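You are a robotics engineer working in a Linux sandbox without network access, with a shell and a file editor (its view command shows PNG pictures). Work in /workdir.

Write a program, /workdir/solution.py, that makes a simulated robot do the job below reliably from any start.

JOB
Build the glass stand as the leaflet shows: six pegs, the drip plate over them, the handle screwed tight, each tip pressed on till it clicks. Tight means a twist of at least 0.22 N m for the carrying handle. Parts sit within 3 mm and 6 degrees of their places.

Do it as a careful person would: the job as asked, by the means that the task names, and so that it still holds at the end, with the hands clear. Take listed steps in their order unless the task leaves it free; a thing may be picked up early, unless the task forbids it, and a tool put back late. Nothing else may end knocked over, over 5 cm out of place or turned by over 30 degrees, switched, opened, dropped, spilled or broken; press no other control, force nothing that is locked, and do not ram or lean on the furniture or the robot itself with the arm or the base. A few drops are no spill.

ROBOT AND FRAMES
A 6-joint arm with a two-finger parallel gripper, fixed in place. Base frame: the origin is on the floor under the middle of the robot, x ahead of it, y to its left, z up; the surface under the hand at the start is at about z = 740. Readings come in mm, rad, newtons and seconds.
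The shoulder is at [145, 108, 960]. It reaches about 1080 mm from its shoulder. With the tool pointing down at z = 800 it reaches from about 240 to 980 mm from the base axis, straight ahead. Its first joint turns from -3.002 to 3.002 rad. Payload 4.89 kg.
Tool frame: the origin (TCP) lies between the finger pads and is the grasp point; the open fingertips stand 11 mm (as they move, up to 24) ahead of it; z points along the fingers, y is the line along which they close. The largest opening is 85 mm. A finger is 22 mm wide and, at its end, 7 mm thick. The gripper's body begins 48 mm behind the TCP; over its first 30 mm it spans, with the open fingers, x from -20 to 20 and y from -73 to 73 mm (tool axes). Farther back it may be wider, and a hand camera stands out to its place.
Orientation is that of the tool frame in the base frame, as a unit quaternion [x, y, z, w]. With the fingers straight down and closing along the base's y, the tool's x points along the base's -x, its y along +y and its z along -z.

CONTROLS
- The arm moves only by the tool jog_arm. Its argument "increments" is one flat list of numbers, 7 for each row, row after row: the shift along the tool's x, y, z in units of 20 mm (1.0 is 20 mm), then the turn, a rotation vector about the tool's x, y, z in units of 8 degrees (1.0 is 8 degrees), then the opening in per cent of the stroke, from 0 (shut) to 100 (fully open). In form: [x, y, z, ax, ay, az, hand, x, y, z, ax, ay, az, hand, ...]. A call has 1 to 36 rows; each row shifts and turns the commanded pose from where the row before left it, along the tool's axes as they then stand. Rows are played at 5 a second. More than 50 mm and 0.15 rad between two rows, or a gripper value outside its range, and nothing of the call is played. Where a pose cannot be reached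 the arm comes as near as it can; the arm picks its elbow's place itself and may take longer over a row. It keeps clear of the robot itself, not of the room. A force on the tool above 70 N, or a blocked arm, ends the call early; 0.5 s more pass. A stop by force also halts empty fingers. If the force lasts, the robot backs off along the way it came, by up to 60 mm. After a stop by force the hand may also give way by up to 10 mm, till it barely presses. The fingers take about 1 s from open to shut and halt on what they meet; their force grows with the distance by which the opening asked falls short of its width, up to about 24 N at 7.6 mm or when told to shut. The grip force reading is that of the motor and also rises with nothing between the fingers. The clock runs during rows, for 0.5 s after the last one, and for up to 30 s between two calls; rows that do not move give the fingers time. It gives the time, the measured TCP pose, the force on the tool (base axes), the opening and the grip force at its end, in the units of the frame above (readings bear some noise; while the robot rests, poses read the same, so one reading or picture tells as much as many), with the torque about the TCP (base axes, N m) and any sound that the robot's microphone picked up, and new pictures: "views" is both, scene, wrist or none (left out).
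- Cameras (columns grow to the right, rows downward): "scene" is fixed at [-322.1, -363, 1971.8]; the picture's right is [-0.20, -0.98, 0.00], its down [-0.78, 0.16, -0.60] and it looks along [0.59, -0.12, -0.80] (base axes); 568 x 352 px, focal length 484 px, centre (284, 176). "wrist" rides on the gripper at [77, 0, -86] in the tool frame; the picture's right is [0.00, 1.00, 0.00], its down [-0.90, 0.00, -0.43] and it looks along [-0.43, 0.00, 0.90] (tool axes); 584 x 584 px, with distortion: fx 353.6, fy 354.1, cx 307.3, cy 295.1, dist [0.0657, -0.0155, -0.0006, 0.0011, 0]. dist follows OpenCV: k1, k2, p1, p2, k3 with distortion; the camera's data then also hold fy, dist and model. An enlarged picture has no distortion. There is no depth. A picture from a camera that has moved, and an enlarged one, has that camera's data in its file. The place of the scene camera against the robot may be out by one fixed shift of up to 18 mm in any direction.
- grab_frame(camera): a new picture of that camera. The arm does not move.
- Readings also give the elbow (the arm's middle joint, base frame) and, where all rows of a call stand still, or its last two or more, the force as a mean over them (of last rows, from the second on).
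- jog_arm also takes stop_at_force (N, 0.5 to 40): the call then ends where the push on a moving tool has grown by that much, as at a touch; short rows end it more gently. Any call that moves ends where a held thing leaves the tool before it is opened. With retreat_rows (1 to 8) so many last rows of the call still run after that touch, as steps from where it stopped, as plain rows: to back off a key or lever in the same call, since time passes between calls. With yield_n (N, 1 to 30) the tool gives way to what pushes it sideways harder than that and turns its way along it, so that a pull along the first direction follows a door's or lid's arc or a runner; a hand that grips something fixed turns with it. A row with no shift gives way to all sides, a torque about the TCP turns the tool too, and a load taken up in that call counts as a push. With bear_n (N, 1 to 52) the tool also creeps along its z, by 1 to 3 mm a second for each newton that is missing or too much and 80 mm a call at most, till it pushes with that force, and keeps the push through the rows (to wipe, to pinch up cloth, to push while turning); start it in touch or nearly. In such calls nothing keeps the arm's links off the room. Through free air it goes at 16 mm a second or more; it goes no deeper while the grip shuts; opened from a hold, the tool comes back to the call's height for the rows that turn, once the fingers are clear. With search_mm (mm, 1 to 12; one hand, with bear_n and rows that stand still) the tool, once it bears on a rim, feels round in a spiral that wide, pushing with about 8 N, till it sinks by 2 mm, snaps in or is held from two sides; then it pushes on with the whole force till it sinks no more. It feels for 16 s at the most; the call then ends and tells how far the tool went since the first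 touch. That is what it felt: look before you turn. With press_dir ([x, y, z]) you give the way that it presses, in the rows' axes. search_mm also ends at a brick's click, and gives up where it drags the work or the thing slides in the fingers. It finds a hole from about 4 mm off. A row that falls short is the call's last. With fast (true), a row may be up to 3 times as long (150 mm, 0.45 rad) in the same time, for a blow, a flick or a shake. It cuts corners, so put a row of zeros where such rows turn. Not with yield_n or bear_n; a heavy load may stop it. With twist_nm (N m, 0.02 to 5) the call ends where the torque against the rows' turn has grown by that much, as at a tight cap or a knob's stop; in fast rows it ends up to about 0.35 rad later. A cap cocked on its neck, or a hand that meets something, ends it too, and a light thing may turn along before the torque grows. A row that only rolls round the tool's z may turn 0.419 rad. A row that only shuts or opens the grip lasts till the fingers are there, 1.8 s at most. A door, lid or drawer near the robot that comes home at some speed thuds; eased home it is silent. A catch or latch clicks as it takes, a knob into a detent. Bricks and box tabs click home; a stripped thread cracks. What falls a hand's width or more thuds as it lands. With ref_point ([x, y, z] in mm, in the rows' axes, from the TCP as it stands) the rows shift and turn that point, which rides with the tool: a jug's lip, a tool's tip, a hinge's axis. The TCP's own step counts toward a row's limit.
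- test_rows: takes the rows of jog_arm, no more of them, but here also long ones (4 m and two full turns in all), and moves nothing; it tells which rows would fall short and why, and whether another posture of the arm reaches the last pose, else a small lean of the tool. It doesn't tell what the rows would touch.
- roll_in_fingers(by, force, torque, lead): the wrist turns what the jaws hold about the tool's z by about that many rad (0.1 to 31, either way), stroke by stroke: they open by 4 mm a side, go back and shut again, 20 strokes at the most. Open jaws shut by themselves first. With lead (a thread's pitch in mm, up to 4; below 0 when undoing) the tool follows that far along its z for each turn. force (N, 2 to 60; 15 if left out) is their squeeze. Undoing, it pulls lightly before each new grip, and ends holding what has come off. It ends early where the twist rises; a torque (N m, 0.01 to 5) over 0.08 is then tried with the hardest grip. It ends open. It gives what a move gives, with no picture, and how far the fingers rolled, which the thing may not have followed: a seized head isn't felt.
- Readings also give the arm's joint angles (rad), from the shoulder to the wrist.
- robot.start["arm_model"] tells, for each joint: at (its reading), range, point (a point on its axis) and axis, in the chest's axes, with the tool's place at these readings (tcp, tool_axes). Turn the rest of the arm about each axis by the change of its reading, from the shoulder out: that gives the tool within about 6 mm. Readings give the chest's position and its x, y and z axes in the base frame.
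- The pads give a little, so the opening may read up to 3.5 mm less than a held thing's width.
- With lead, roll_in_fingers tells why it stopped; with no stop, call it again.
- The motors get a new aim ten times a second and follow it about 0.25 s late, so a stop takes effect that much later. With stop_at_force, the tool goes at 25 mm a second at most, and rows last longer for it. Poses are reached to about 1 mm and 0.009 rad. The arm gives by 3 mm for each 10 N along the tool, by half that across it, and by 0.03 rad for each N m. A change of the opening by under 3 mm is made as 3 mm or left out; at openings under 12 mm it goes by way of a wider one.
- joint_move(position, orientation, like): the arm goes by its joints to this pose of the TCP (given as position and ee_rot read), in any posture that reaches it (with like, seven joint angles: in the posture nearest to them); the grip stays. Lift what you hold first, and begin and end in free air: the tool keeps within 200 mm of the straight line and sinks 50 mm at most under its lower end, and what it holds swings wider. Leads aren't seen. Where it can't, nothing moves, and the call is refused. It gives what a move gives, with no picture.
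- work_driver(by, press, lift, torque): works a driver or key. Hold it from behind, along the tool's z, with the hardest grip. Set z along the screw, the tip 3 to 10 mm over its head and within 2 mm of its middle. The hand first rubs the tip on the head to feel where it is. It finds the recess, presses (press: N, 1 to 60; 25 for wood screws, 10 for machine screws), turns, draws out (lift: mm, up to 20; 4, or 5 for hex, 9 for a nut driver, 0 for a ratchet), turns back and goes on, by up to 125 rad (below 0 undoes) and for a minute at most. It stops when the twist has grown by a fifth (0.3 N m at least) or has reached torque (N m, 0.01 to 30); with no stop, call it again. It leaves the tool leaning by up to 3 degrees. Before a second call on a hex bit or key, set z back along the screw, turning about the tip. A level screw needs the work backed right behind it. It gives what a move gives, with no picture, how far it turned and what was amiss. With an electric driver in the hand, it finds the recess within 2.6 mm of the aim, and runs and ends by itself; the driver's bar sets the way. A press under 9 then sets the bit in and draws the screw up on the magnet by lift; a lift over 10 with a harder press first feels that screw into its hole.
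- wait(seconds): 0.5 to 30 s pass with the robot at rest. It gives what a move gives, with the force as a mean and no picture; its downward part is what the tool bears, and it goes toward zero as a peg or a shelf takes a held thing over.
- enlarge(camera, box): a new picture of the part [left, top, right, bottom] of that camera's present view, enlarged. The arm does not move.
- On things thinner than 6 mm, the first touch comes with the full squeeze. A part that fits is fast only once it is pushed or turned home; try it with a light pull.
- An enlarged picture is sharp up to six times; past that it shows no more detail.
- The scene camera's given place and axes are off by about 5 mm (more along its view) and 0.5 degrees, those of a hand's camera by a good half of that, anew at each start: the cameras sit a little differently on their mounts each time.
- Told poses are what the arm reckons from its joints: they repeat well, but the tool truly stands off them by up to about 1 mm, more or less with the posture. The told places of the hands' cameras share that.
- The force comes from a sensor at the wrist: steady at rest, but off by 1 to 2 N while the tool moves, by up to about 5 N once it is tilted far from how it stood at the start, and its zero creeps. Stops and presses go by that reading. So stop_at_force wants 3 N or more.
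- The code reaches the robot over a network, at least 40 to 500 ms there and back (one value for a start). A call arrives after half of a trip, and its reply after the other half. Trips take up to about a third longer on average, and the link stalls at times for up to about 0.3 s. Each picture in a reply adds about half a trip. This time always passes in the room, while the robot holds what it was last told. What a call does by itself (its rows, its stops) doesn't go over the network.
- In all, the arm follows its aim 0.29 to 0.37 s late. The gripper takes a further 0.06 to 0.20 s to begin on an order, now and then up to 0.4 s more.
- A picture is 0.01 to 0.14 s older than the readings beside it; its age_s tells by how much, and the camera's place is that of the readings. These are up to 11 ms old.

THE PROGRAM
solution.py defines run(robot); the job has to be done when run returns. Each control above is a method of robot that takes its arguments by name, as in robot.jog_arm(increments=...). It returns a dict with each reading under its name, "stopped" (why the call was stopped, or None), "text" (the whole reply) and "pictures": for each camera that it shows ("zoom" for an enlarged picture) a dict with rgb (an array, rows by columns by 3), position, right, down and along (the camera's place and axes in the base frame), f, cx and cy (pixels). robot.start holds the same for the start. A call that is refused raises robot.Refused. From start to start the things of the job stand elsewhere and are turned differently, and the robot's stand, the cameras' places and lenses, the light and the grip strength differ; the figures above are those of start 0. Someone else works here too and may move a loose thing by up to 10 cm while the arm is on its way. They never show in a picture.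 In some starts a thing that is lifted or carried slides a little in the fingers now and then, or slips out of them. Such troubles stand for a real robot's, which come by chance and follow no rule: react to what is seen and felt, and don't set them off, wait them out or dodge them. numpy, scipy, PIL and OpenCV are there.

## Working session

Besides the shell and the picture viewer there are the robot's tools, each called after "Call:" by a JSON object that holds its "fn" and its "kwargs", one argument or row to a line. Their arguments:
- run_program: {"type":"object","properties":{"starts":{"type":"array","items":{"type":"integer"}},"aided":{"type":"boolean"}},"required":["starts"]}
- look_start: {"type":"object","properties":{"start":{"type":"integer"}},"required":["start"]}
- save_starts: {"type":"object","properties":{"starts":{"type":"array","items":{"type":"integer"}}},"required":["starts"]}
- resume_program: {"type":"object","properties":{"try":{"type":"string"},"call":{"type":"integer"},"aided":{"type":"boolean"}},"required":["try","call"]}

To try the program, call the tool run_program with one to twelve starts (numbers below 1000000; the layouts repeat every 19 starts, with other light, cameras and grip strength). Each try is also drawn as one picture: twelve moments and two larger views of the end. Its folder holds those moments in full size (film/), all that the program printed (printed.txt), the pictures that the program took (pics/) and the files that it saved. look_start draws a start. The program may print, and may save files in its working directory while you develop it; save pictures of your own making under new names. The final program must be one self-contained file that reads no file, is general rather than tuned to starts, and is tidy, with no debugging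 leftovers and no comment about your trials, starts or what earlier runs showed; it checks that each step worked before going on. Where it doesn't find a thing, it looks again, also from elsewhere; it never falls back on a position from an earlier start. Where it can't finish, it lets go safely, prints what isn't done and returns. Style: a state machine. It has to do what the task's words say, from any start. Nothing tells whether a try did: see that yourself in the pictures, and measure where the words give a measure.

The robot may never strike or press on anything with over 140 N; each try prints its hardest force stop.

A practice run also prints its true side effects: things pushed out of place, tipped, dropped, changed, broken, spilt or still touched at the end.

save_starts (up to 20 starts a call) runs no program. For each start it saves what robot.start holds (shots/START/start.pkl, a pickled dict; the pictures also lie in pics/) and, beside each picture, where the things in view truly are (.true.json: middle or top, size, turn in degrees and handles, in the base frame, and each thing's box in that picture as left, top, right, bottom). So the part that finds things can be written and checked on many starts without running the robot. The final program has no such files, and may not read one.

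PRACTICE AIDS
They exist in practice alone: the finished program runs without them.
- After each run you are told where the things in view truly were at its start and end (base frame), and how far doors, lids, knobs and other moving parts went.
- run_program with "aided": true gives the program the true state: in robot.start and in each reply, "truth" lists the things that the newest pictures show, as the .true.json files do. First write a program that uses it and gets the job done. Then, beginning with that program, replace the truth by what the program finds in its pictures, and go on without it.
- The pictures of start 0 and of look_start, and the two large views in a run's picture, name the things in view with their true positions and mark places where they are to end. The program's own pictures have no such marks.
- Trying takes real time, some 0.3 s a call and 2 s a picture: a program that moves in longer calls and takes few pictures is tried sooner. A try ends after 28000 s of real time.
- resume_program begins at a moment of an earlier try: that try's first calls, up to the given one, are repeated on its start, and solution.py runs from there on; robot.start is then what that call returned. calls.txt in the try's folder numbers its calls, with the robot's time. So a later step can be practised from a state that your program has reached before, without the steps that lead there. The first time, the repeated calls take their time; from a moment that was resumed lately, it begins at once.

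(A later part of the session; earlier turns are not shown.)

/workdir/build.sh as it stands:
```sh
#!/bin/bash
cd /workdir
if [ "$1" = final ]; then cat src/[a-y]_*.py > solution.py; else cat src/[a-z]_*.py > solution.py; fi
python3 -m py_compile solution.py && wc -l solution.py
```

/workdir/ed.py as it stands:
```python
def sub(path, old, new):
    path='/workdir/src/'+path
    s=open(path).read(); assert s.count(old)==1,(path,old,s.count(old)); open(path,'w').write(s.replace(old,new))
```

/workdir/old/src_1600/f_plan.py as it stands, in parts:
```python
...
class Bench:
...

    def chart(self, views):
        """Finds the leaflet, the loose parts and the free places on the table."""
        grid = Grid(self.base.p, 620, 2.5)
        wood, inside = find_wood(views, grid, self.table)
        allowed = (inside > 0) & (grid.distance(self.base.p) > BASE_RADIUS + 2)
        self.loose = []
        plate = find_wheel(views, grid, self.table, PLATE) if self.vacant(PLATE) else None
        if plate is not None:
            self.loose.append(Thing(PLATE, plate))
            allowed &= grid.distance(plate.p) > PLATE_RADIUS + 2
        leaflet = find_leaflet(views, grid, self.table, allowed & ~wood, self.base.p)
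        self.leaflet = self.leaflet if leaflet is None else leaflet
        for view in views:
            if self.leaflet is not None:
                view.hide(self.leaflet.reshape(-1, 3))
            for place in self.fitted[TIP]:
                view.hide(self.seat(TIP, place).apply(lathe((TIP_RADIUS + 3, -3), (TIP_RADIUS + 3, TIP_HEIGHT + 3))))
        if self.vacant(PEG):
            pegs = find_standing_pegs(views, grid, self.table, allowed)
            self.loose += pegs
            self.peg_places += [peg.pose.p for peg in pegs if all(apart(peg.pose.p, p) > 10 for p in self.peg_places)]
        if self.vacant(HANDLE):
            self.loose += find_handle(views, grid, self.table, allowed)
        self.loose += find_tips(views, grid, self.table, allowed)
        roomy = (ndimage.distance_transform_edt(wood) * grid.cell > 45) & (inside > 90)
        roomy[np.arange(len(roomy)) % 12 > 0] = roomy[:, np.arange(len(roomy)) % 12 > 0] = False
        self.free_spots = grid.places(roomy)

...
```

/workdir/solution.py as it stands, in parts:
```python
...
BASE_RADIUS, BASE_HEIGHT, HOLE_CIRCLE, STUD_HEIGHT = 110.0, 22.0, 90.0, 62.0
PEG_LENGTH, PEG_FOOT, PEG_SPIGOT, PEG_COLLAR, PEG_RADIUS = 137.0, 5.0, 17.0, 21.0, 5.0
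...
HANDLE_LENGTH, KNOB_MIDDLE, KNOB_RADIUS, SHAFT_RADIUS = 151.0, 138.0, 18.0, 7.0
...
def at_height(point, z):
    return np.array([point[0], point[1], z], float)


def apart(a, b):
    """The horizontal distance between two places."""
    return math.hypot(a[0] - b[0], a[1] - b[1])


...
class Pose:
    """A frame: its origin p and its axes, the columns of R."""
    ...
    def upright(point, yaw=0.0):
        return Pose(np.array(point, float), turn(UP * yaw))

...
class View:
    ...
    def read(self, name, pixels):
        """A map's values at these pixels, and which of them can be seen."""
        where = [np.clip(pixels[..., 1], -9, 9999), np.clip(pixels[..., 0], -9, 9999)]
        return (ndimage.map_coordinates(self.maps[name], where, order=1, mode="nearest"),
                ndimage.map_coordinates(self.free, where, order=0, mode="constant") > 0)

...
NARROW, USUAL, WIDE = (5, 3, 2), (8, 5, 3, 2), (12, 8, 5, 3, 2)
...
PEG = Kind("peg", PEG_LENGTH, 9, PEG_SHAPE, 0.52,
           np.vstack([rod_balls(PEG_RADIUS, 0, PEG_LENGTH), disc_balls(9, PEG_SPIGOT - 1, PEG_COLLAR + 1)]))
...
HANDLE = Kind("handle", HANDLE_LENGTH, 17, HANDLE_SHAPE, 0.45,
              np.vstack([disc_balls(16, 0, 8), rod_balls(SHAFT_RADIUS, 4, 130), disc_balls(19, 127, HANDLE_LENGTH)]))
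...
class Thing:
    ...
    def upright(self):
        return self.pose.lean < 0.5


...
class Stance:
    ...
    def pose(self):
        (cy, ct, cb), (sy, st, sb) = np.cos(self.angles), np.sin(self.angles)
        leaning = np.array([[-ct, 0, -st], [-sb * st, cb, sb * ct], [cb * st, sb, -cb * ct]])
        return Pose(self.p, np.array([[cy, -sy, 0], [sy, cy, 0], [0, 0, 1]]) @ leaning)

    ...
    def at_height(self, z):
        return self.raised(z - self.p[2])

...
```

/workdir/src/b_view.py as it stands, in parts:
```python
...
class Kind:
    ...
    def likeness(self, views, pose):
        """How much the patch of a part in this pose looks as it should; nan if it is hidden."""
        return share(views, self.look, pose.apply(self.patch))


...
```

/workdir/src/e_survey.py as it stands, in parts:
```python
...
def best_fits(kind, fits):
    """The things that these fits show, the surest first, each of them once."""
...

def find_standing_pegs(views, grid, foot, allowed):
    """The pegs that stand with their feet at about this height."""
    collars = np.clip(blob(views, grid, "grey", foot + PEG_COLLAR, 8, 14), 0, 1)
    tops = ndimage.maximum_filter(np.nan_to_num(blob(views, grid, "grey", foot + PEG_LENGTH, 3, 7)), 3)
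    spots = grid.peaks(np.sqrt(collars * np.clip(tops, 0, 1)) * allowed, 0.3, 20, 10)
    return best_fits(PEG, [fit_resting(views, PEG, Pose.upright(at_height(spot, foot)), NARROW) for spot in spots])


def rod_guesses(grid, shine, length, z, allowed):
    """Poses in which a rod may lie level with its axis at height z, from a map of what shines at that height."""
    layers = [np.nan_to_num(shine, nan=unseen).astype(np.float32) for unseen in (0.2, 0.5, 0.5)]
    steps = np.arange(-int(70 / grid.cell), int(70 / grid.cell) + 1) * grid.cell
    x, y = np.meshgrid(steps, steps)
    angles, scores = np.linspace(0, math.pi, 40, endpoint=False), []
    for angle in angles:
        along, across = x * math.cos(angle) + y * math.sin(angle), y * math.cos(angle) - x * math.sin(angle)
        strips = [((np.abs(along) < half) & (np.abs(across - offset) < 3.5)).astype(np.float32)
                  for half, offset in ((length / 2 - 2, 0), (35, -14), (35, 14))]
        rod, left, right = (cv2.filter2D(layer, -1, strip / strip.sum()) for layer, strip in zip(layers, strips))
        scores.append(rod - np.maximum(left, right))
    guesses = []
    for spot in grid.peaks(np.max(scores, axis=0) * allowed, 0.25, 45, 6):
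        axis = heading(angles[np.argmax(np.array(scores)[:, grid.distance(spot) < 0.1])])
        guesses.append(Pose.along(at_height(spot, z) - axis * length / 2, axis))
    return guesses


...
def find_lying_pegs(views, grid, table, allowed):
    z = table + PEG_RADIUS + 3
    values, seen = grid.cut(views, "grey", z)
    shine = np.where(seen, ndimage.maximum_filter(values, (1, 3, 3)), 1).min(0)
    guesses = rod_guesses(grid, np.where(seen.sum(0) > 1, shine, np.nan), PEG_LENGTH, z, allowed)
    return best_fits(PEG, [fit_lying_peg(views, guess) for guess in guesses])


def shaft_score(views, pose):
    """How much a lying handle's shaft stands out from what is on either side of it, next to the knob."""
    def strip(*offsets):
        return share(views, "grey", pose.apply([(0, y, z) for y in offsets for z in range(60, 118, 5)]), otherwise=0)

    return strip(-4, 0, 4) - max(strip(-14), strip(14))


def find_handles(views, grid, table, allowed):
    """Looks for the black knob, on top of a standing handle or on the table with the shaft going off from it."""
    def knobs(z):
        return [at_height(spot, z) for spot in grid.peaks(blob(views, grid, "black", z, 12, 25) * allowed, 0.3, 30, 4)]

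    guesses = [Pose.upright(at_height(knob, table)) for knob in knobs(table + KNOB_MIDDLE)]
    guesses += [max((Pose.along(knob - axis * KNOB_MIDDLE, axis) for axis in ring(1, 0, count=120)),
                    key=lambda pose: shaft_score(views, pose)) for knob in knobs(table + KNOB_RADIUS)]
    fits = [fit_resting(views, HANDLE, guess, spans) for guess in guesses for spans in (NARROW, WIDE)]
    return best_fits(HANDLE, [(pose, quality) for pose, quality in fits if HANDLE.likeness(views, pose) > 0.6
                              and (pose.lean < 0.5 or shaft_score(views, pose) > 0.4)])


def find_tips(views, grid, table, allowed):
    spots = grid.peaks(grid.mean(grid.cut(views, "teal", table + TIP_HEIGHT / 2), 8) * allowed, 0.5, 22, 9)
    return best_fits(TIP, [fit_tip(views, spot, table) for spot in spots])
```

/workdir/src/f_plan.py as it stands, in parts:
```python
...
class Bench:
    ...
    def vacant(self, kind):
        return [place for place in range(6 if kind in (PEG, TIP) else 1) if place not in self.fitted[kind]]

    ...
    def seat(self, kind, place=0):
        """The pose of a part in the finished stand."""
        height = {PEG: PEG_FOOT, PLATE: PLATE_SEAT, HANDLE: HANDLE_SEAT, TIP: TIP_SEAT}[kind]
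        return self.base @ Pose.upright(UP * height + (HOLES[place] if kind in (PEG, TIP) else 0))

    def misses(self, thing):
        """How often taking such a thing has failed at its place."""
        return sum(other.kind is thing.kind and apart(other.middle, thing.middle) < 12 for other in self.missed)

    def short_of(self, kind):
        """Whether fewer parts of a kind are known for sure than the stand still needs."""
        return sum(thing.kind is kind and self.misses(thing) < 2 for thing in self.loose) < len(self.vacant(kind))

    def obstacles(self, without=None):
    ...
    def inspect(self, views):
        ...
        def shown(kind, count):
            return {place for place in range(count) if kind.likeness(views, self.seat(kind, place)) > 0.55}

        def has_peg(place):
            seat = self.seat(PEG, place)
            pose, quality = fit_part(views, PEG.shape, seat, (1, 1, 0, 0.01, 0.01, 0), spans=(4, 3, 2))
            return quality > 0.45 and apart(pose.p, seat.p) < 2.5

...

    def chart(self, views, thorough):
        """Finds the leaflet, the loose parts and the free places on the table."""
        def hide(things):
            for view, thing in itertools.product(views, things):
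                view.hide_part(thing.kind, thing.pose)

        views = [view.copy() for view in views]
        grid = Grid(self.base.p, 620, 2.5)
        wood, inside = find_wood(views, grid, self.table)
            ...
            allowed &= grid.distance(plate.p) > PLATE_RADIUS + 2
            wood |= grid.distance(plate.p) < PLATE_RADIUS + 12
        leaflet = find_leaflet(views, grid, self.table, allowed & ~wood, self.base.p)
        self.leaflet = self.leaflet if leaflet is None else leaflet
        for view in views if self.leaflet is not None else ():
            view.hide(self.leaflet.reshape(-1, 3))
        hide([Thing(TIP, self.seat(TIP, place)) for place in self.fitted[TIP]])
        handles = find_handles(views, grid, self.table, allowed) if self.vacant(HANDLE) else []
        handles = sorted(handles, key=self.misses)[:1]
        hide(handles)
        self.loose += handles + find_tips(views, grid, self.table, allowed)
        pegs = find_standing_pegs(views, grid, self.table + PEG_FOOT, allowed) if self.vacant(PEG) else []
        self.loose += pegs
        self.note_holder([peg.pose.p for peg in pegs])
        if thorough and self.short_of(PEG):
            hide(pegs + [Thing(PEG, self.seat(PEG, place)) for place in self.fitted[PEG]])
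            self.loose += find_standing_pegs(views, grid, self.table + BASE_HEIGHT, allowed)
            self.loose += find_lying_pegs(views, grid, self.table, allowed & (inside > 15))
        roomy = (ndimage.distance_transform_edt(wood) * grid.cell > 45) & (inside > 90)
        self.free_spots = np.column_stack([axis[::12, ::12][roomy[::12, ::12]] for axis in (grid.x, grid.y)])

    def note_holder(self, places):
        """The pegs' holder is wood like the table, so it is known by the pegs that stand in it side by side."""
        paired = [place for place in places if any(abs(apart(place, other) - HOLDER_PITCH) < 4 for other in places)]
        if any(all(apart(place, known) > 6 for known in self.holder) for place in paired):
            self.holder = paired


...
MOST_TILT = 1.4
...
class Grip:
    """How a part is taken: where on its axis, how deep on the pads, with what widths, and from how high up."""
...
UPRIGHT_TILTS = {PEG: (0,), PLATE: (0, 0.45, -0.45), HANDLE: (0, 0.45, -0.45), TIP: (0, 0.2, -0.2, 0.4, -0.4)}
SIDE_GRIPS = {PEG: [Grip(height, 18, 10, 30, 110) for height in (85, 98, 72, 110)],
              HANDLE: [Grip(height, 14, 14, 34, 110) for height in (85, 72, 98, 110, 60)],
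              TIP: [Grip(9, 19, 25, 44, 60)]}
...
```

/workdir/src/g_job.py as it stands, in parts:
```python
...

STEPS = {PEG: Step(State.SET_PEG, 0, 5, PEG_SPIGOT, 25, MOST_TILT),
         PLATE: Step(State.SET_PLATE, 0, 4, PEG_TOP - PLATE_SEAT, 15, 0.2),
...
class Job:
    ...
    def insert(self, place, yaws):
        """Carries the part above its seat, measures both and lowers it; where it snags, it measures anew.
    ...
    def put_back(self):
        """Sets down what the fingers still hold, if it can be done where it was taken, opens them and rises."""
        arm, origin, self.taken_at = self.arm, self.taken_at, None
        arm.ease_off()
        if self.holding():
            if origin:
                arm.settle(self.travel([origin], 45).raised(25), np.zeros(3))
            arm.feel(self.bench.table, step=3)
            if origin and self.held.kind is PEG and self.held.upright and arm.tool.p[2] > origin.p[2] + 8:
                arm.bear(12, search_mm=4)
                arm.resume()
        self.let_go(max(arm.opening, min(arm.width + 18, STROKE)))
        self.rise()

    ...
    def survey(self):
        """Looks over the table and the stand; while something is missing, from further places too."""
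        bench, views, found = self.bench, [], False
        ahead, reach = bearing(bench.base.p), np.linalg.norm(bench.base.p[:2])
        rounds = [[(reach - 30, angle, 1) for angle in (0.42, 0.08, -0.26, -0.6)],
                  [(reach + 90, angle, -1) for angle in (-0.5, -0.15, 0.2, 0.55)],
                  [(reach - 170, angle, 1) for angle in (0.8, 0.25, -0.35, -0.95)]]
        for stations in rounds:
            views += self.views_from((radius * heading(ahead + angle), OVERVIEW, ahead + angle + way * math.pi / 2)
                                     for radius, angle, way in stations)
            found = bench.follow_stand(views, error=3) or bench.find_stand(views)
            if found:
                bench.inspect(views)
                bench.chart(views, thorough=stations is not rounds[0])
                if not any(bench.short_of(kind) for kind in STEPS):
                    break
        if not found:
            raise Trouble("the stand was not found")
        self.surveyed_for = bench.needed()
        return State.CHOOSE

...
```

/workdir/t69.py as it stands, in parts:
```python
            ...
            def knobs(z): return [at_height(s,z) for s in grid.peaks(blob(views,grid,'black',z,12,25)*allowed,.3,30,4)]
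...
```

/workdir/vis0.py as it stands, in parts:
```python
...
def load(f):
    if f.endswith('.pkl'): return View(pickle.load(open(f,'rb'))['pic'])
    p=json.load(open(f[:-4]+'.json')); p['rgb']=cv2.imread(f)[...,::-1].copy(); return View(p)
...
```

```bash
cd /workdir; cat src/z_dev.py; cat exp.sh ed.py dev.py fin.py lg.sh; cat t68.py t69.py
```

```text
# ================= DEV ONLY =================
import pickle, traceback, time
np.set_printoptions(suppress=True, precision=2, linewidth=200)
LOG = open('log.txt', 'w', buffering=1)
def log(*a): print(*a, file=LOG)
class Spy:
    def __init__(s, r): s.r = r; s.start = r.start; s.Refused = r.Refused; s.n = 0; s.truth = None; s.clock = 0; s.rec = []
    def __getattr__(s, name):
        def call(**k):
            s.n += 1
            o = getattr(s.r, name)(**k)
            s.clock = o.get('clock', s.clock)
            skip = ('clock','position','ee_rot','contact_force','wrist_torque','grip_width','gripper_force','joint angles','elbow','chest','joints allow','truth','mean force')
            txt = ' ; '.join(l for l in o['text'].split('\n') if not l.startswith(skip))[:330]
            opts = {a: b for a, b in k.items() if a not in ('increments', 'press_dir')}
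            if name == 'jog_arm':
                log(f"  #{s.n} [{s.clock}] {len(k['increments'])//7}r g{k['increments'][-1]:.0f} {opts or ''} p{o['position']} F{o['contact_force']} Tz{o['wrist_torque'][2]} w{o['grip_width']} j6 {o['joint angles'][-1]} {txt.replace('the commanded pose now lies on the row','').replace('the force on the tool changed by as much as was asked','touch')}")
            elif name == 'test_rows':
                if 'would fall short' in o['text'][:20]: log(f"  #{s.n} TEST {txt}")
            elif name == 'grab_frame':
                s.truth = o.get('truth'); log(f"  #{s.n} pic")
                pic = dict(o['pictures'][k['camera']]); pic.pop('rgb'); s.rec.append(dict(n=s.n, cam=k['camera'], pic=pic, truth=s.truth, p=JOB.arm.tool.p, R=JOB.arm.tool.R, w=JOB.arm.width, mount=JOB.arm.mount, state=STATE[0], hold=None if JOB.held is None else (JOB.held.kind.name, JOB.hold.p, JOB.hold.R)))
            else: log(f"  #{s.n} {name} {opts} {txt}")
            return o
        return call
NAMES = {PEG: 'chrome peg', PLATE: 'drip plate', HANDLE: 'carrying handle', TIP: 'peg tip', BASE: 'glass stand base'}
STATE = ['']
def near(kind, pose):
    T = [t for t in SPY.truth or [] if t['name'] == NAMES[kind]]
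    if not T: return ''
    c = pose.at(31 if kind is BASE else kind.length / 2); t = min(T, key=lambda t: np.linalg.norm(c - t['centre']))
    return f"err{c - t['centre']} tilt {math.degrees(pose.lean):.1f}/{t['tilt']}"
def wrap_state(name):
    f = getattr(Job, name)
    def g(self):
        STATE[0] = name; t = time.process_time()
        if name != 'choose': log(f"== {name} #{SPY.n} [{SPY.clock}]", self.target.kind.name + str(self.target.middle.round()) if name == 'fetch' else '')
        try: r = f(self)
        except Trouble as e: log('!! TROUBLE', name, e); raise
        except SPY.Refused as e: log('!! REFUSED', name, e); raise
        b = self.bench
        if name == 'calibrate': log('  table', round(b.table, 2), 'base', b.base.p, near(BASE, b.base), 'mount', self.arm.mount[:3], self.arm.mount[3:] * 1000)
        if name == 'survey': log('  fitted', {k.name: sorted(v) for k, v in b.fitted.items()}, 'loose', [(t.kind.name, *t.middle.round().astype(int).tolist(), round(math.degrees(t.pose.lean))) for t in b.loose], 'missing', [k.name for k in STEPS if b.short_of(k)], 'base', b.base.p, near(BASE, b.base), 'cpu', round(time.process_time() - t, 1))
        return r
    setattr(Job, name, g)
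for st in State:
    if st is not State.END: wrap_state(st.value)
_fit = fit_part
def fit_part(views, pieces, guess, *a, **k):
    pose, q = _fit(views, pieces, guess, *a, **k)
    kind = next((kd for kd in NAMES if kd.shape is pieces), None)
    if STATE[0] not in ('survey', 'locate'):
        h = JOB.arm.tool.inverse() @ pose
        log(f"  fit {kind.name if kind else '?'} q{q:.2f} d{pose.p - guess.p} tool{h.p} ax{h.axis[:2] * 1000}", near(kind, pose) if kind else '')
    return pose, q
DROPS = []
STOP = None
_travel = Job.travel; COUNT = {}
def travel(self, stances, hover=0.0, opening=None):
    if self.held is not None and self.held is not COUNT.get('last') and stances:
        COUNT['last'] = self.held; name = self.held.kind.name; COUNT[name] = COUNT.get(name, 0) + 1
        for nm, nth, lift, part, tilt in DROPS:
            if nm == name and nth == COUNT[name]:
                arm = self.arm; arm.move(arm.stance.raised(lift), pace=0.5)
                if part or tilt: arm.move(replace(arm.stance.shifted(at_height(stances[0].p - arm.stance.p, 0) * part), tilt=arm.stance.tilt + tilt), pace=0.5)
                arm.set_opening(self.grip.width + 12); arm.move(arm.stance.raised(40)); arm.set_opening(0); log('TEST DROP', nm, nth, lift, part, tilt)
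                raise Trouble('test drop')
    return _travel(self, stances, hover, opening)
Job.travel = travel
_choose = Job.choose
def choose(self):
    if STOP and not self.bench.vacant(STOP) and self.surveyed_for is not STOP: return State.END
    return _choose(self)
Job.choose = choose
#EXP
def run(robot):
    global JOB, SPY
    SPY = Spy(robot); JOB = Job(SPY)
    try: JOB.run()
    except Exception: traceback.print_exc(); log(traceback.format_exc())
    finally: pickle.dump(SPY.rec, open('rec.pkl', 'wb'))
    log('END troubles', JOB.troubles, 'calls', SPY.n, 'clock', SPY.clock, 'cpu', round(time.process_time()))
#!/bin/bash
cd /workdir; ./build.sh; python3 - "$1" <<'P'
import sys
s=open('solution.py').read().replace('#EXP',sys.argv[1]); open('solution.py','w').write(s)
P
def sub(path, old, new):
    path='/workdir/src/'+path
    s=open(path).read(); assert s.count(old)==1,(path,old,s.count(old)); open(path,'w').write(s.replace(old,new))
import sys,glob,pickle,json,math,os,time
import numpy as np, cv2
from montage import montage
np.set_printoptions(suppress=True,precision=2,linewidth=200)
for f in sorted(glob.glob('/workdir/src/[a-y]_*.py')): exec(compile(open(f).read(),f,'exec'))
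RUNS=sorted(glob.glob('/workdir/runs/01[01]_start*'))
def raw(d,n): return pickle.load(open(f'{d}/{n}.pkl','rb'))
def lv(d,n,mount=None,w=85):
    r=raw(d,n); tool=Pose(r['p'],r['R'])
    hid=[tool.apply(b) for b in hand_cover(w)] if 'hand_cover' in globals() and 'dist' in r['pic'] else []
    v=View(r['pic'],mount,hid); v.rgb=r['pic']['rgb']; v.tool=tool; v.truth=r['truth']; return v
def th(v,name): return [t for t in v.truth if t['name']==name]
def draw(v,pose,pieces,size=300,pad=12,free=False):
    pts=np.vstack([s for _,_,s,_ in outline(v,pose,pieces)]); lo=pts.min(0)-pad; hi=pts.max(0)+pad; c=(lo+hi)/2; h=(hi-lo).max()/2; k=size/(2*h)
    M=np.array([[k,0,size/2-k*c[0]],[0,k,size/2-k*c[1]]])
    src=v.rgb[...,::-1].copy()
    if free: src[v.free==0,2]=160
    im=cv2.warpAffine(src,M,(size,size),flags=cv2.INTER_CUBIC)
    for p in pts: cv2.circle(im,tuple(np.rint((p-c)*k+size/2).astype(int)),1,(0,0,255),-1)
    return im
def resid(v,pose,pieces,span=2):
    out=[]
    for piece,local,spots,normals in outline(v,pose,pieces):
        o,s,seen=find_edges(v,piece,spots,normals,span); k=seen&(s>0.03)
        depth=np.linalg.norm(pose.apply(local)-v.camera.p,axis=1)
        out.append((o*depth/v.focal[0])[k])
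    return out
def scene(d):
    st=pickle.load(open(f'{d}/start.pkl','rb')); v=View(st['pictures']['scene']); v.rgb=st['pictures']['scene']['rgb']; v.truth=st.get('truth'); return v
def show(m,lo=0,hi=1):
    im=np.clip((np.nan_to_num(m.astype(float),nan=lo)-lo)/(hi-lo)*255,0,255).astype(np.uint8); im=cv2.cvtColor(im,cv2.COLOR_GRAY2BGR); im[np.isnan(m.astype(float))]=(90,0,0); return im[::-1].copy()
from PIL import Image
def recs(d): return pickle.load(open(f'/workdir/runs/{d}/rec.pkl','rb'))
def picfile(d,n):
    fs=sorted((f for f in glob.glob(f'/workdir/runs/{d}/pics/*.png') if not os.path.basename(f).startswith('000')),key=lambda f:int(os.path.basename(f).split('_')[0]))
    ns=[r['n'] for r in recs(d)]; return fs[len(fs)-len(ns)+ns.index(n)]
def rv(d,n,mount=None):
    r=next(r for r in recs(d) if r['n']==n); pic=dict(r['pic']); pic['rgb']=np.array(Image.open(picfile(d,n)).convert('RGB'))
    tool=Pose(r['p'],r['R']); v=View(pic,r['mount'] if mount is None else mount,[tool.apply(b) for b in hand_cover(r['w'])]) if r['cam']=='wrist' else View(pic)
    v.rgb=pic['rgb']; v.tool=tool; v.truth=r['truth']; v.rec=r; return v
def linkage(d):
    st=pickle.load(open(f"/workdir/shots/{int(d.split('start')[1])%19}/start.pkl",'rb'))
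    class R: start=st
    return Arm(R).linkage
def bench_at(d,n):
    """bench as of the last survey before call n"""
    import re
    txt=open(f'/workdir/runs/{d}/log.txt').read(); m=re.search(r'table ([\d.]+) base \[(.*?)\]',txt)
    b=Bench(); b.table=float(m.group(1)); p=np.array(m.group(2).split(),float)
    cal=[rv(d,r['n']) for r in recs(d) if r['state']=='calibrate']
    b.base=next(x for x in (find_wheel([v],Grid(p,200,3),b.table,BASE) for v in cal[::-1]) if x is not None); b.base.p=p
    groups=[];prev=None
    for r in recs(d):
        if r['n']>n: break
        if r['state']=='survey':
            if prev!='survey' or len(groups[-1])>=4 and r['n']-groups[-1][-1]>4: groups.append([])
            groups[-1].append(r['n'])
        prev=r['state']
    for g in (groups[:1]+groups[1:][-1:]):
        vs=[rv(d,k) for k in g]; b.inspect(vs); b.chart(vs, len(vs) > 4)
    b.views=vs
    return b
import sys,glob,pickle,re,numpy as np
for d in sorted(sum((glob.glob(f'/workdir/runs/{a}') for a in sys.argv[1:]),[])):
    try: R=pickle.load(open(d+'/rec.pkl','rb'))
    except Exception as e: print(d,e); continue
    txt=open(d+'/log.txt').read(); out=''
    T=[t for r in R[-4:] for t in r['truth'] or []]
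    for nm in ('peg tip','chrome peg','drip plate','carrying handle'):
        u={tuple(np.round(np.array(t['centre'])/20)):t for t in T if t['name']==nm}
        out+=f" {nm.split()[-1]} "+','.join(f"{t['tilt']}" for t in u.values())
    seg=''.join(re.findall(r'== tighten.*?(?=\n==)',txt,re.S)); tz=[float(x) for x in re.findall(r'Tz(-?[\d.]+)',seg)]
    print(d.split('/')[-1],out,'| Tz',tz[-9:],'|',re.findall(r'END.*',txt))
#!/bin/bash
# lg.sh run pattern before after
grep -m${5:-1} -B$3 -A$4 "$2" runs/$1/log.txt | sed "s/'stop_at_force'/saf/; s/; the commanded pose is now the measured one//; s/; 's line, as far along as the tool got//; s/'bear_n'/bear/; s/stopped in row/st/" | cut -c1-${W:-200}
# margins of the survey's thresholds
from t55 import *
import dev, collections
from multiprocessing import Pool
M=[]; CUR={}
_bf=dev.best_fits
def bf(kind,fits):
    out=_bf(kind,fits)
    for t in out: M.append((kind.name+' q true',next(q for p,q in fits if p is t.pose),CUR['d']))
    for p,q in fits:
        if all(apart(Thing(kind,p).middle,t.middle)>18 for t in out): M.append((kind.name+' q FALSE',q,CUR['d']))
    if kind is HANDLE:
        for t in out:
            M.append(('handle likeness',HANDLE.likeness(CUR['vs'],t.pose),CUR['d']))
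            if not t.upright: M.append(('shaft',shaft_score(CUR['vs'],t.pose),CUR['d']))
    for t in out:
        S=[s for xy,s in CUR['peaks'] if apart(xy,t.pose.at(KNOB_MIDDLE) if kind is HANDLE else t.middle)<10]
        M.append((kind.name+' peak',max(S,default=-1),CUR['d']))
    CUR['peaks']=[]
    return out
dev.best_fits=bf
_pk=Grid.peaks
def pk(self,score,*a):
    r=_pk(self,score,*a)
    CUR['peaks']+=[(xy,float(np.nanmax(score[self.distance(xy)<.1]))) for xy in r]
    return r
Grid.peaks=pk
_fp=dev.fit_part
def fp(views,pieces,guess,doubt,*a,**k):
    r=_fp(views,pieces,guess,doubt,*a,**k)
    if pieces is PLATE.shape and CUR.get('on'): M.append(('plate q',r[1],CUR['d'])); M.append(('plate peak',CUR['peaks'][0][1],CUR['d'])); CUR['peaks']=[]
    if doubt==(3,3,0,0,0,.03): M.append(('stand q'+CUR.get('tag',''),r[1],CUR['d']))
    if doubt==(1,1,0,.01,.01,0): CUR['hp'].append((r[1],apart(r[0].p,guess.p)))
    return r
dev.fit_part=fp
def one(d):
    M.clear(); CUR.update(d=d[4:],peaks=[],on=False); txt=open(f'runs/{d}/log.txt').read().split('\n'); pics=[]
    for l in txt:
        if l.startswith('=='): pics=[]
        m=re.match(r'  #(\d+) pic',l)
        if m: pics.append(int(m.group(1)))
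        m=re.search(r'table ([\d.]+) base \[(.*?)\]',l)
        if m:
            b=Bench(); b.table=float(m.group(1)); p=np.array(m.group(2).split(),float)
            b.base=find_wheel([rv(d,pics[-1])],Grid(p,200,3),b.table,BASE); b.base.p=p; CUR['on']=True
        if l.startswith('  fitted'):
            fit=eval(l[l.index('{'):l.index('}')+1]); loose=eval(l[l.index('loose')+6:l.index('missing')]); vs=CUR['vs']=[rv(d,n) for n in pics]
            CUR['hp']=[]; b.inspect(vs); CUR['tag']=' true'; b.follow_stand(vs,3); keep=b.base
            CUR['tag']=' FALSE'; b.base=Pose(keep.p+40*heading(len(pics)+pics[0]),keep.R); b.follow_stand(vs,3); b.base=keep
            for i,(q,e) in enumerate(CUR['hp']): M.append(('has_peg true' if i in b.fitted[PEG] else 'has_peg FALSE',q,d[4:]))
            CUR['peaks']=[]; b.chart(vs,len(vs)>4)
            got={k.name:len(v) for k,v in b.fitted.items()}; L=[(t.kind.name,*t.middle.round(),round(math.degrees(t.pose.lean))) for t in b.loose]
            same=lambda t,u: t[0]==u[0] and math.dist(t[1:4],u[1:4])<6 and abs(t[4]-u[4])<10
            diff=[('lost',t) for t in loose if not any(same(t,u) for u in L)]+[('new',[u[0],*map(int,u[1:])]) for u in L if not any(same(t,u) for t in loose)]
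            if diff or got!={k:len(v) for k,v in fit.items()}: print(d,pics[0],diff,got)
            for k in (PLATE,HANDLE,TIP):
                for p in range(6 if k is TIP else 1):
                    if k is not HANDLE or b.fitted[PLATE]: M.append((f'inspect {k.name} '+('true' if p in b.fitted[k] else 'FALSE'),k.likeness(vs,b.seat(k,p)),d[4:]))
            M.append(('leaflet',float(b.leaflet is not None),d[4:])); M.append(('spots',len(b.free_spots),d[4:]))
    return list(M)
if __name__=='__main__':
    with Pool(2) as p: O=sum(p.map(one,[d[5:] for d in sorted(glob.glob('runs/'+sys.argv[1]))],chunksize=1),[])
    pickle.dump(O,open('/tmp/t68.pkl','wb'))
    for k in sorted({o[0] for o in O}):
        v=sorted(((round(float(o[1]),2),o[2][5:]) for o in O if o[0]==k),reverse='FALSE' in k); print(f'{k:26}',len(v),'med',np.nanmedian([x[0] for x in v]),v[:4])
from t55 import *
import dev
from multiprocessing import Pool
def one(d):
    out=[]; txt=open(f'runs/{d}/log.txt').read().split('\n'); pics=[]; S=[]
    def spy(views,grid,table,allowed):
        S.append((views,table,allowed)); raise StopAsyncIteration
    dev.find_handles=spy
    for l in txt:
        if l.startswith('=='): pics=[]
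        m=re.match(r'  #(\d+) pic',l)
        if m: pics.append(int(m.group(1)))
        m=re.search(r'table ([\d.]+) base \[(.*?)\]',l)
        if m:
            b=Bench(); b.table=float(m.group(1)); p=np.array(m.group(2).split(),float)
            b.base=find_wheel([rv(d,pics[-1])],Grid(p,200,3),b.table,BASE); b.base.p=p
        if l.startswith('  fitted'):
            loose=[t for t in eval(l[l.index('loose')+6:l.index('missing')]) if t[0]=='handle']
            if not loose: continue
            vs=[rv(d,n) for n in pics]; b.inspect(vs)
            try: b.chart(vs,False)
            except StopAsyncIteration: pass
            views,table,allowed=S.pop(); grid=Grid(b.base.p,620,2.5)
            def knobs(z): return [at_height(s,z) for s in grid.peaks(blob(views,grid,'black',z,12,25)*allowed,.3,30,4)]
            G=[Pose.upright(at_height(k,table)) for k in knobs(table+KNOB_MIDDLE)]
            G+=[max((Pose.along(k-a*KNOB_MIDDLE,a) for a in ring(1,0,count=120)),key=lambda p:shaft_score(views,p)) for k in knobs(table+KNOB_RADIUS)]
            F=[]
            for g in G:
                for sp in (NARROW,(5,4,3,2),USUAL,WIDE):
                    p,q=fit_resting(views,HANDLE,g,sp); lk=HANDLE.likeness(views,p)
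                    per=[HANDLE.likeness([v],p) for v in views]
                    F.append((len(sp)+sp[0],round(math.dist(p.at(75.5),loose[0][1:4]),1),round(q,2),round(lk,2),round(shaft_score(views,p),2),round(math.degrees(p.lean)),np.round(per,1).tolist()))
            out.append((d,pics[0],F))
    return out
if __name__=='__main__':
    with Pool(2) as p: O=sum(p.map(one,[d[5:] for d in sorted(glob.glob('runs/02[0356]_*'))],chunksize=1),[])
    pickle.dump(O,open('/tmp/t69.pkl','wb'))
```

```bash
cd /workdir; cat > t70.py <<'E'
import pickle, numpy as np
O=pickle.load(open('/tmp/t69.pkl','rb'))
print(len(O))
T=[];P=[]
for d,n,F in O:
    tr=[f for f in F if f[1]<8]; ph=[f for f in F if f[1]>25 and f[2]>0.35 and f[3]>0.5 and (f[5]<30 or f[4]>0.25)]
    for sp in (8,9,12,17):
        pass
    best=max(tr,key=lambda f:f[2]) if tr else None
    T.append((d,n,best,[ (f[0],f[2],f[4]) for f in tr]))
    for f in ph: P.append((d,n,f))
print('true with fewest knob views')
for d,n,b,a in sorted(T,key=lambda t: -1 if t[2] is None else sum(x>0.5 for x in t[2][6]))[:12]: print(d,n,b,a)
print('true with lowest q')
for d,n,b,a in sorted(T,key=lambda t: -1 if t[2] is None else t[2][2])[:8]: print(d,n,b,a)
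print('phantoms',len(P))
for p in sorted(P,key=lambda p:(-sum(x>0.5 for x in p[2][6]),-p[2][2]))[:20]: print(p)
E
python3 t70.py
```

```text
136
true with fewest knob views
025_start164 184 (8, 0.4, 0.68, 0.72, 0.85, 92, [nan, nan, 1.0, 0.4]) [(8, 0.68, 0.85), (9, 0.68, 0.85), (12, 0.67, 0.85), (17, 0.68, 0.85)]
020_start115 32 (17, 1.9, 0.78, 0.88, 0.86, 89, [nan, nan, 0.8, 1.0]) [(8, 0.76, 0.88), (9, 0.76, 0.85), (12, 0.75, 0.85), (17, 0.78, 0.86)]
020_start115 132 (8, 3.4, 0.69, 0.91, 0.86, 90, [nan, nan, 0.9, 1.0]) [(8, 0.69, 0.86), (9, 0.68, 0.86), (12, 0.69, 0.86), (17, 0.68, 0.86)]
020_start115 161 (17, 1.5, 0.73, 0.93, 0.85, 89, [nan, nan, 0.9, 1.0]) [(8, 0.7, 0.92), (9, 0.71, 0.86), (12, 0.69, 0.86), (17, 0.73, 0.85)]
020_start115 184 (17, 1.3, 0.73, 0.83, 0.85, 92, [nan, nan, 0.8, 0.8]) [(8, 0.65, 0.81), (9, 0.65, 0.8), (12, 0.71, 0.93), (17, 0.73, 0.85)]
020_start118 32 (12, 0.5, 0.8, 0.85, 0.81, 88, [nan, 1.0, 0.7, nan]) [(8, 0.77, 0.83), (9, 0.79, 0.82), (12, 0.8, 0.81), (17, 0.8, 0.81)]
020_start118 135 (9, 0.5, 0.8, 0.84, 0.83, 88, [nan, 1.0, 0.7, nan]) [(8, 0.75, 0.92), (9, 0.8, 0.83), (12, 0.8, 0.83), (17, 0.8, 0.82)]
020_start118 167 (12, 0.7, 0.8, 0.86, 0.81, 89, [nan, 1.0, 0.7, nan]) [(8, 0.79, 0.81), (9, 0.79, 0.81), (12, 0.8, 0.81), (17, 0.79, 0.81)]
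020_start119 32 (12, 7.2, 0.66, 0.98, 0.57, 93, [nan, 1.0, 1.0, nan]) [(8, 0.65, 0.57), (9, 0.64, 0.56), (12, 0.66, 0.57), (17, 0.64, 0.57)]
020_start119 134 (12, 0.3, 0.82, 0.95, 0.87, 89, [nan, 1.0, 0.9, nan]) [(8, 0.79, 0.87), (9, 0.81, 0.87), (12, 0.82, 0.87), (17, 0.82, 0.87)]
020_start119 166 (17, 0.6, 0.79, 0.95, 0.8, 89, [nan, 1.0, 0.9, nan]) [(8, 0.44, 0.74), (9, 0.46, 0.74), (12, 0.45, 0.75), (17, 0.79, 0.8)]
020_start121 127 (9, 4.8, 0.72, 0.98, 0.77, 86, [nan, 1.0, 1.0, nan]) [(8, 0.71, 0.77), (9, 0.72, 0.77), (12, 0.72, 0.77), (17, 0.72, 0.77)]
true with lowest q
025_start156 165 (12, 1.5, 0.58, 0.82, 0.34, 88, [nan, 1.0, 0.6, nan]) [(8, 0.57, 0.49), (9, 0.57, 0.46), (12, 0.58, 0.34), (17, 0.58, 0.34)]
026_start169 130 (9, 1.1, 0.6, 0.95, 0.76, 89, [nan, 1.0, 1.0, 0.9]) [(8, 0.57, 0.86), (9, 0.6, 0.76), (17, 0.49, 0.68)]
026_start169 161 (8, 0.6, 0.61, 0.96, 0.77, 90, [nan, 1.0, 1.0, 0.9]) [(8, 0.61, 0.77), (9, 0.6, 0.77), (12, 0.61, 0.77), (17, 0.6, 0.77)]
020_start123 161 (17, 7.8, 0.62, 0.93, 0.44, 93, [1.0, 1.0, 0.8, nan]) [(12, 0.6, 0.63), (17, 0.62, 0.44)]
025_start156 32 (9, 2.8, 0.64, 0.83, 0.74, 86, [nan, 1.0, 0.7, nan]) [(8, 0.63, 0.74), (9, 0.64, 0.74), (12, 0.6, 0.21), (17, 0.61, 0.21)]
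023_start131 163 (9, 1.0, 0.65, 0.93, 0.69, 90, [nan, 1.0, 0.9, 0.8]) [(8, 0.64, 0.69), (9, 0.65, 0.69), (12, 0.64, 0.69), (17, 0.65, 0.69)]
025_start158 80 (9, 0.8, 0.65, 0.89, 0.84, 91, [0.9, 0.8, 1.0, nan]) [(8, 0.64, 0.78), (9, 0.65, 0.84), (12, 0.65, 0.83), (17, 0.64, 0.84)]
026_start169 30 (9, 1.1, 0.65, 0.95, 0.76, 90, [nan, 1.0, 1.0, 0.9]) [(8, 0.64, 0.76), (9, 0.65, 0.76), (12, 0.64, 0.76), (17, 0.64, 0.76)]
phantoms 346
('026_start171', 132, (12, 603.1, 0.46, 0.98, 0.29, 86, [1.0, 0.9, nan, nan]))
('026_start171', 132, (9, 603.2, 0.44, 0.98, 0.32, 86, [1.0, 0.9, nan, nan]))
('020_start122', 193, (8, 553.2, 0.62, 1.0, 0.95, 86, [1.0, nan, nan, nan]))
('025_start160', 32, (8, 702.9, 0.62, 0.97, 0.31, 88, [1.0, nan, nan, nan]))
('025_start160', 32, (12, 701.6, 0.62, 0.97, 0.58, 87, [1.0, nan, nan, nan]))
('025_start160', 32, (9, 701.9, 0.58, 0.97, 0.55, 88, [1.0, nan, nan, nan]))
('025_start160', 32, (17, 702.5, 0.57, 0.97, 0.51, 88, [1.0, nan, nan, nan]))
('026_start171', 30, (17, 446.6, 0.57, 0.74, 0.87, 92, [nan, nan, 0.7, nan]))
('020_start122', 193, (9, 554.3, 0.55, 1.0, 0.96, 87, [1.0, nan, nan, nan]))
('026_start165', 30, (8, 532.7, 0.54, 1.0, 0.93, 90, [1.0, nan, nan, nan]))
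('020_start122', 193, (12, 555.7, 0.53, 1.0, 0.95, 87, [1.0, nan, nan, nan]))
('026_start165', 168, (8, 625.1, 0.53, 1.0, 0.27, 87, [1.0, nan, nan, nan]))
('020_start122', 193, (17, 556.2, 0.52, 1.0, 0.93, 87, [1.0, nan, nan, nan]))
('025_start161', 194, (12, 463.3, 0.52, 0.99, -0.15, 0, [1.0, nan, nan, nan]))
('025_start161', 194, (17, 463.3, 0.52, 0.99, -0.15, 0, [1.0, nan, nan, nan]))
('026_start171', 30, (8, 445.5, 0.52, 0.78, 0.94, 89, [nan, nan, 0.8, nan]))
('020_start121', 30, (12, 675.5, 0.51, 1.0, 0.48, 88, [1.0, nan, nan, nan]))
('023_start128', 130, (8, 561.4, 0.5, 1.0, 0.59, 84, [nan, 1.0, nan, nan]))
('026_start171', 30, (9, 445.0, 0.5, 0.75, 0.87, 87, [nan, nan, 0.7, nan]))
('026_start171', 30, (12, 445.2, 0.49, 0.78, 0.94, 87, [nan, nan, 0.8, nan]))
```

```bash
cd /workdir; cp -r src old/src_2000; cat > /tmp/e1.py <<'E'
import re,sys
sys.path.insert(0,'/workdir')
from ed import sub
s=open('/workdir/src/e_survey.py').read()
a=s.index('def rod_guesses('); b=s.index('def shaft_score(')
open('/workdir/src/e_survey.py','w').write(s[:a]+s[b:])
sub('e_survey.py','''def find_standing_pegs(views, grid, foot, allowed):
    """The pegs that stand with their feet at about this height."""
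    collars''','''def find_pegs(views, grid, table, allowed):
    """The pegs that stand in their holder."""
    foot = table + PEG_FOOT
    collars''')
sub('e_survey.py','''    guesses = [Pose.upright(at_height(knob, table)) for knob in knobs(table + KNOB_MIDDLE)]
''','''    def borne_out(pose):
        witnesses = sum(HANDLE.likeness([view], pose) > 0.35 for view in views)
        has_shaft = pose.lean < 0.5 or shaft_score(views, pose) > 0.33
        return witnesses > 1 and has_shaft and HANDLE.likeness(views, pose) > 0.6

    guesses = [Pose.upright(at_height(knob, table)) for knob in knobs(table + KNOB_MIDDLE)]
''')
sub('e_survey.py','''for spans in (NARROW, WIDE)]
    return best_fits(HANDLE, [(pose, quality) for pose, quality in fits if HANDLE.likeness(views, pose) > 0.6
                              and (pose.lean < 0.5 or shaft_score(views, pose) > 0.4)])
''','''for spans in (NARROW, USUAL, WIDE)]
    return best_fits(HANDLE, [(pose, quality) for pose, quality in fits if borne_out(pose)])
''')
sub('e_survey.py','* allowed, 0.5, 22, 9)','* allowed, 0.35, 22, 9)')
sub('f_plan.py','self.seat(kind, place)) > 0.55}','self.seat(kind, place)) > 0.35}')
sub('f_plan.py','return quality > 0.45 and apart(pose.p, seat.p) < 2.5','return quality > (0.45 if place in self.fitted[PEG] else 0.58) and apart(pose.p, seat.p) < 2.5')
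sub('f_plan.py','def chart(self, views, thorough):','def chart(self, views):')
sub('f_plan.py','handles = sorted(handles, key=self.misses)[:1]','handles = sorted(handles, key=self.doubtful)[:1]')
sub('f_plan.py','''        pegs = find_standing_pegs(views, grid, self.table + PEG_FOOT, allowed) if self.vacant(PEG) else []
        self.loose += pegs
        self.note_holder([peg.pose.p for peg in pegs])
        if thorough and self.short_of(PEG):
            hide(pegs + [Thing(PEG, self.seat(PEG, place)) for place in self.fitted[PEG]])
            self.loose += find_standing_pegs(views, grid, self.table + BASE_HEIGHT, allowed)
            self.loose += find_lying_pegs(views, grid, self.table, allowed & (inside > 15))
''','''        pegs = find_pegs(views, grid, self.table, allowed) if self.vacant(PEG) else []
        self.loose += pegs
        self.note_holder([peg.pose.p for peg in pegs])
''')
sub('f_plan.py','''    def short_of(self, kind):
        """Whether fewer parts of a kind are known for sure than the stand still needs."""
        return sum(thing.kind is kind and self.misses(thing) < 2 for thing in self.loose) < len(self.vacant(kind))
''','''    def doubtful(self, thing):
        return self.misses(thing) > 1

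    def short_of(self, kind):
        """Whether fewer parts of a kind are known for sure than the stand still needs."""
        return sum(thing.kind is kind and not self.doubtful(thing) for thing in self.loose) < len(self.vacant(kind))
''')
sub('f_plan.py','''SIDE_GRIPS = {PEG: [Grip(height, 18, 10, 30, 110) for height in (85, 98, 72, 110)],
              HANDLE:''','''SIDE_GRIPS = {HANDLE:''')
sub('g_job.py','bench.chart(views, thorough=stations is not rounds[0])','bench.chart(views)')
sub('g_job.py','PEG_SPIGOT, 25, MOST_TILT)','PEG_SPIGOT, 25, 0.6)')
sub('g_job.py','self.held.kind is PEG and self.held.upright and arm','self.held.kind is PEG and arm')
E
python3 /tmp/e1.py; sed -i 's/b.chart(vs,len(vs)>4)/b.chart(vs)/' t68.py; sed -i 's/b.chart(vs, len(vs) > 4)/b.chart(vs)/' dev.py; sed -i 's/b.chart(vs,False)/b.chart(vs)/' t69.py; ./build.sh; awk 'length>120' src/[a-y]*.py; python3 -m pyflakes solution.py 2>&1 | head; time python3 t68.py '02[0356]_*'
```

```text
1743 solution.py
python3.13: No module named pyflakes
handle likeness            136 med 0.925 [(0.72, '164'), (0.74, '159'), (0.76, '119'), (0.77, '165')]
handle peak                136 med 0.77 [(0.63, '168'), (0.64, '124'), (0.64, '124'), (0.64, '124')]
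handle q FALSE             28 med 0.27 [(0.33, '120'), (0.33, '120'), (0.32, '118'), (0.32, '114')]
handle q true              136 med 0.77 [(0.48, '119'), (0.58, '156'), (0.6, '123'), (0.61, '169')]
has_peg FALSE              256 med 0.25 [(0.44, '161'), (0.42, '117'), (0.41, '155'), (0.38, '158')]
has_peg true               254 med 0.77 [(0.6, '164'), (0.66, '119'), (0.66, '119'), (0.66, '121')]
inspect drip plate FALSE   85 med 0.0 [(0.01, '125'), (0.0, '180'), (0.0, '180'), (0.0, '179')]
inspect drip plate true    140 med 0.75 [(0.66, '170'), (0.67, '160'), (0.68, '114'), (0.68, '127')]
inspect handle FALSE       51 med 0.0 [(0.02, '155'), (0.02, '117'), (0.01, '166'), (0.01, '166')]
inspect handle true        89 med 0.99 [(0.88, '125'), (0.88, '125'), (0.9, '123'), (0.9, '163')]
inspect tip FALSE          1084 med 0.0 [(0.0, '180'), (0.0, '180'), (0.0, '180'), (0.0, '180')]
inspect tip true           266 med 1.0 [(0.8, '180'), (0.88, '123'), (0.89, '122'), (0.89, '122')]
leaflet                    225 med 1.0 [(1.0, '114'), (1.0, '114'), (1.0, '114'), (1.0, '114')]
peg peak                   256 med 0.63 [(0.45, '162'), (0.46, '117'), (0.46, '124'), (0.46, '167')]
peg q FALSE                24 med 0.2 [(0.38, '155'), (0.37, '156'), (0.31, '118'), (0.28, '178')]
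peg q true                 256 med 0.81 [(0.64, '160'), (0.67, '131'), (0.69, '131'), (0.7, '116')]
plate peak                 85 med 0.79 [(0.68, '114'), (0.69, '114'), (0.71, '171'), (0.71, '171')]
plate q                    85 med 0.93 [(0.88, '171'), (0.89, '114'), (0.89, '171'), (0.9, '114')]
shaft                      128 med 0.84 [(0.34, '156'), (0.64, '155'), (0.68, '166'), (0.69, '131')]
spots                      225 med 353.0 [(281.0, '132'), (289.0, '141'), (291.0, '170'), (299.0, '122')]
stand q FALSE              225 med 0.16 [(0.65, '130'), (0.36, '178'), (0.35, '180'), (0.35, '172')]
stand q true               225 med 0.74 [(0.6, '130'), (0.61, '119'), (0.61, '130'), (0.62, '119')]
tip peak                   1084 med 1.0 [(0.52, '121'), (0.55, '178'), (0.57, '159'), (0.68, '169')]
tip q FALSE                1 med 0.0 [(0.0, '119')]
tip q true                 1084 med 1.0 [(0.79, '163'), (0.83, '155'), (0.83, '158'), (0.84, '120')]
real	4m27.160s
user	8m40.419s
sys	0m1.926s
```

```bash
cd /workdir; ./build.sh
```

```text
1743 solution.py
```

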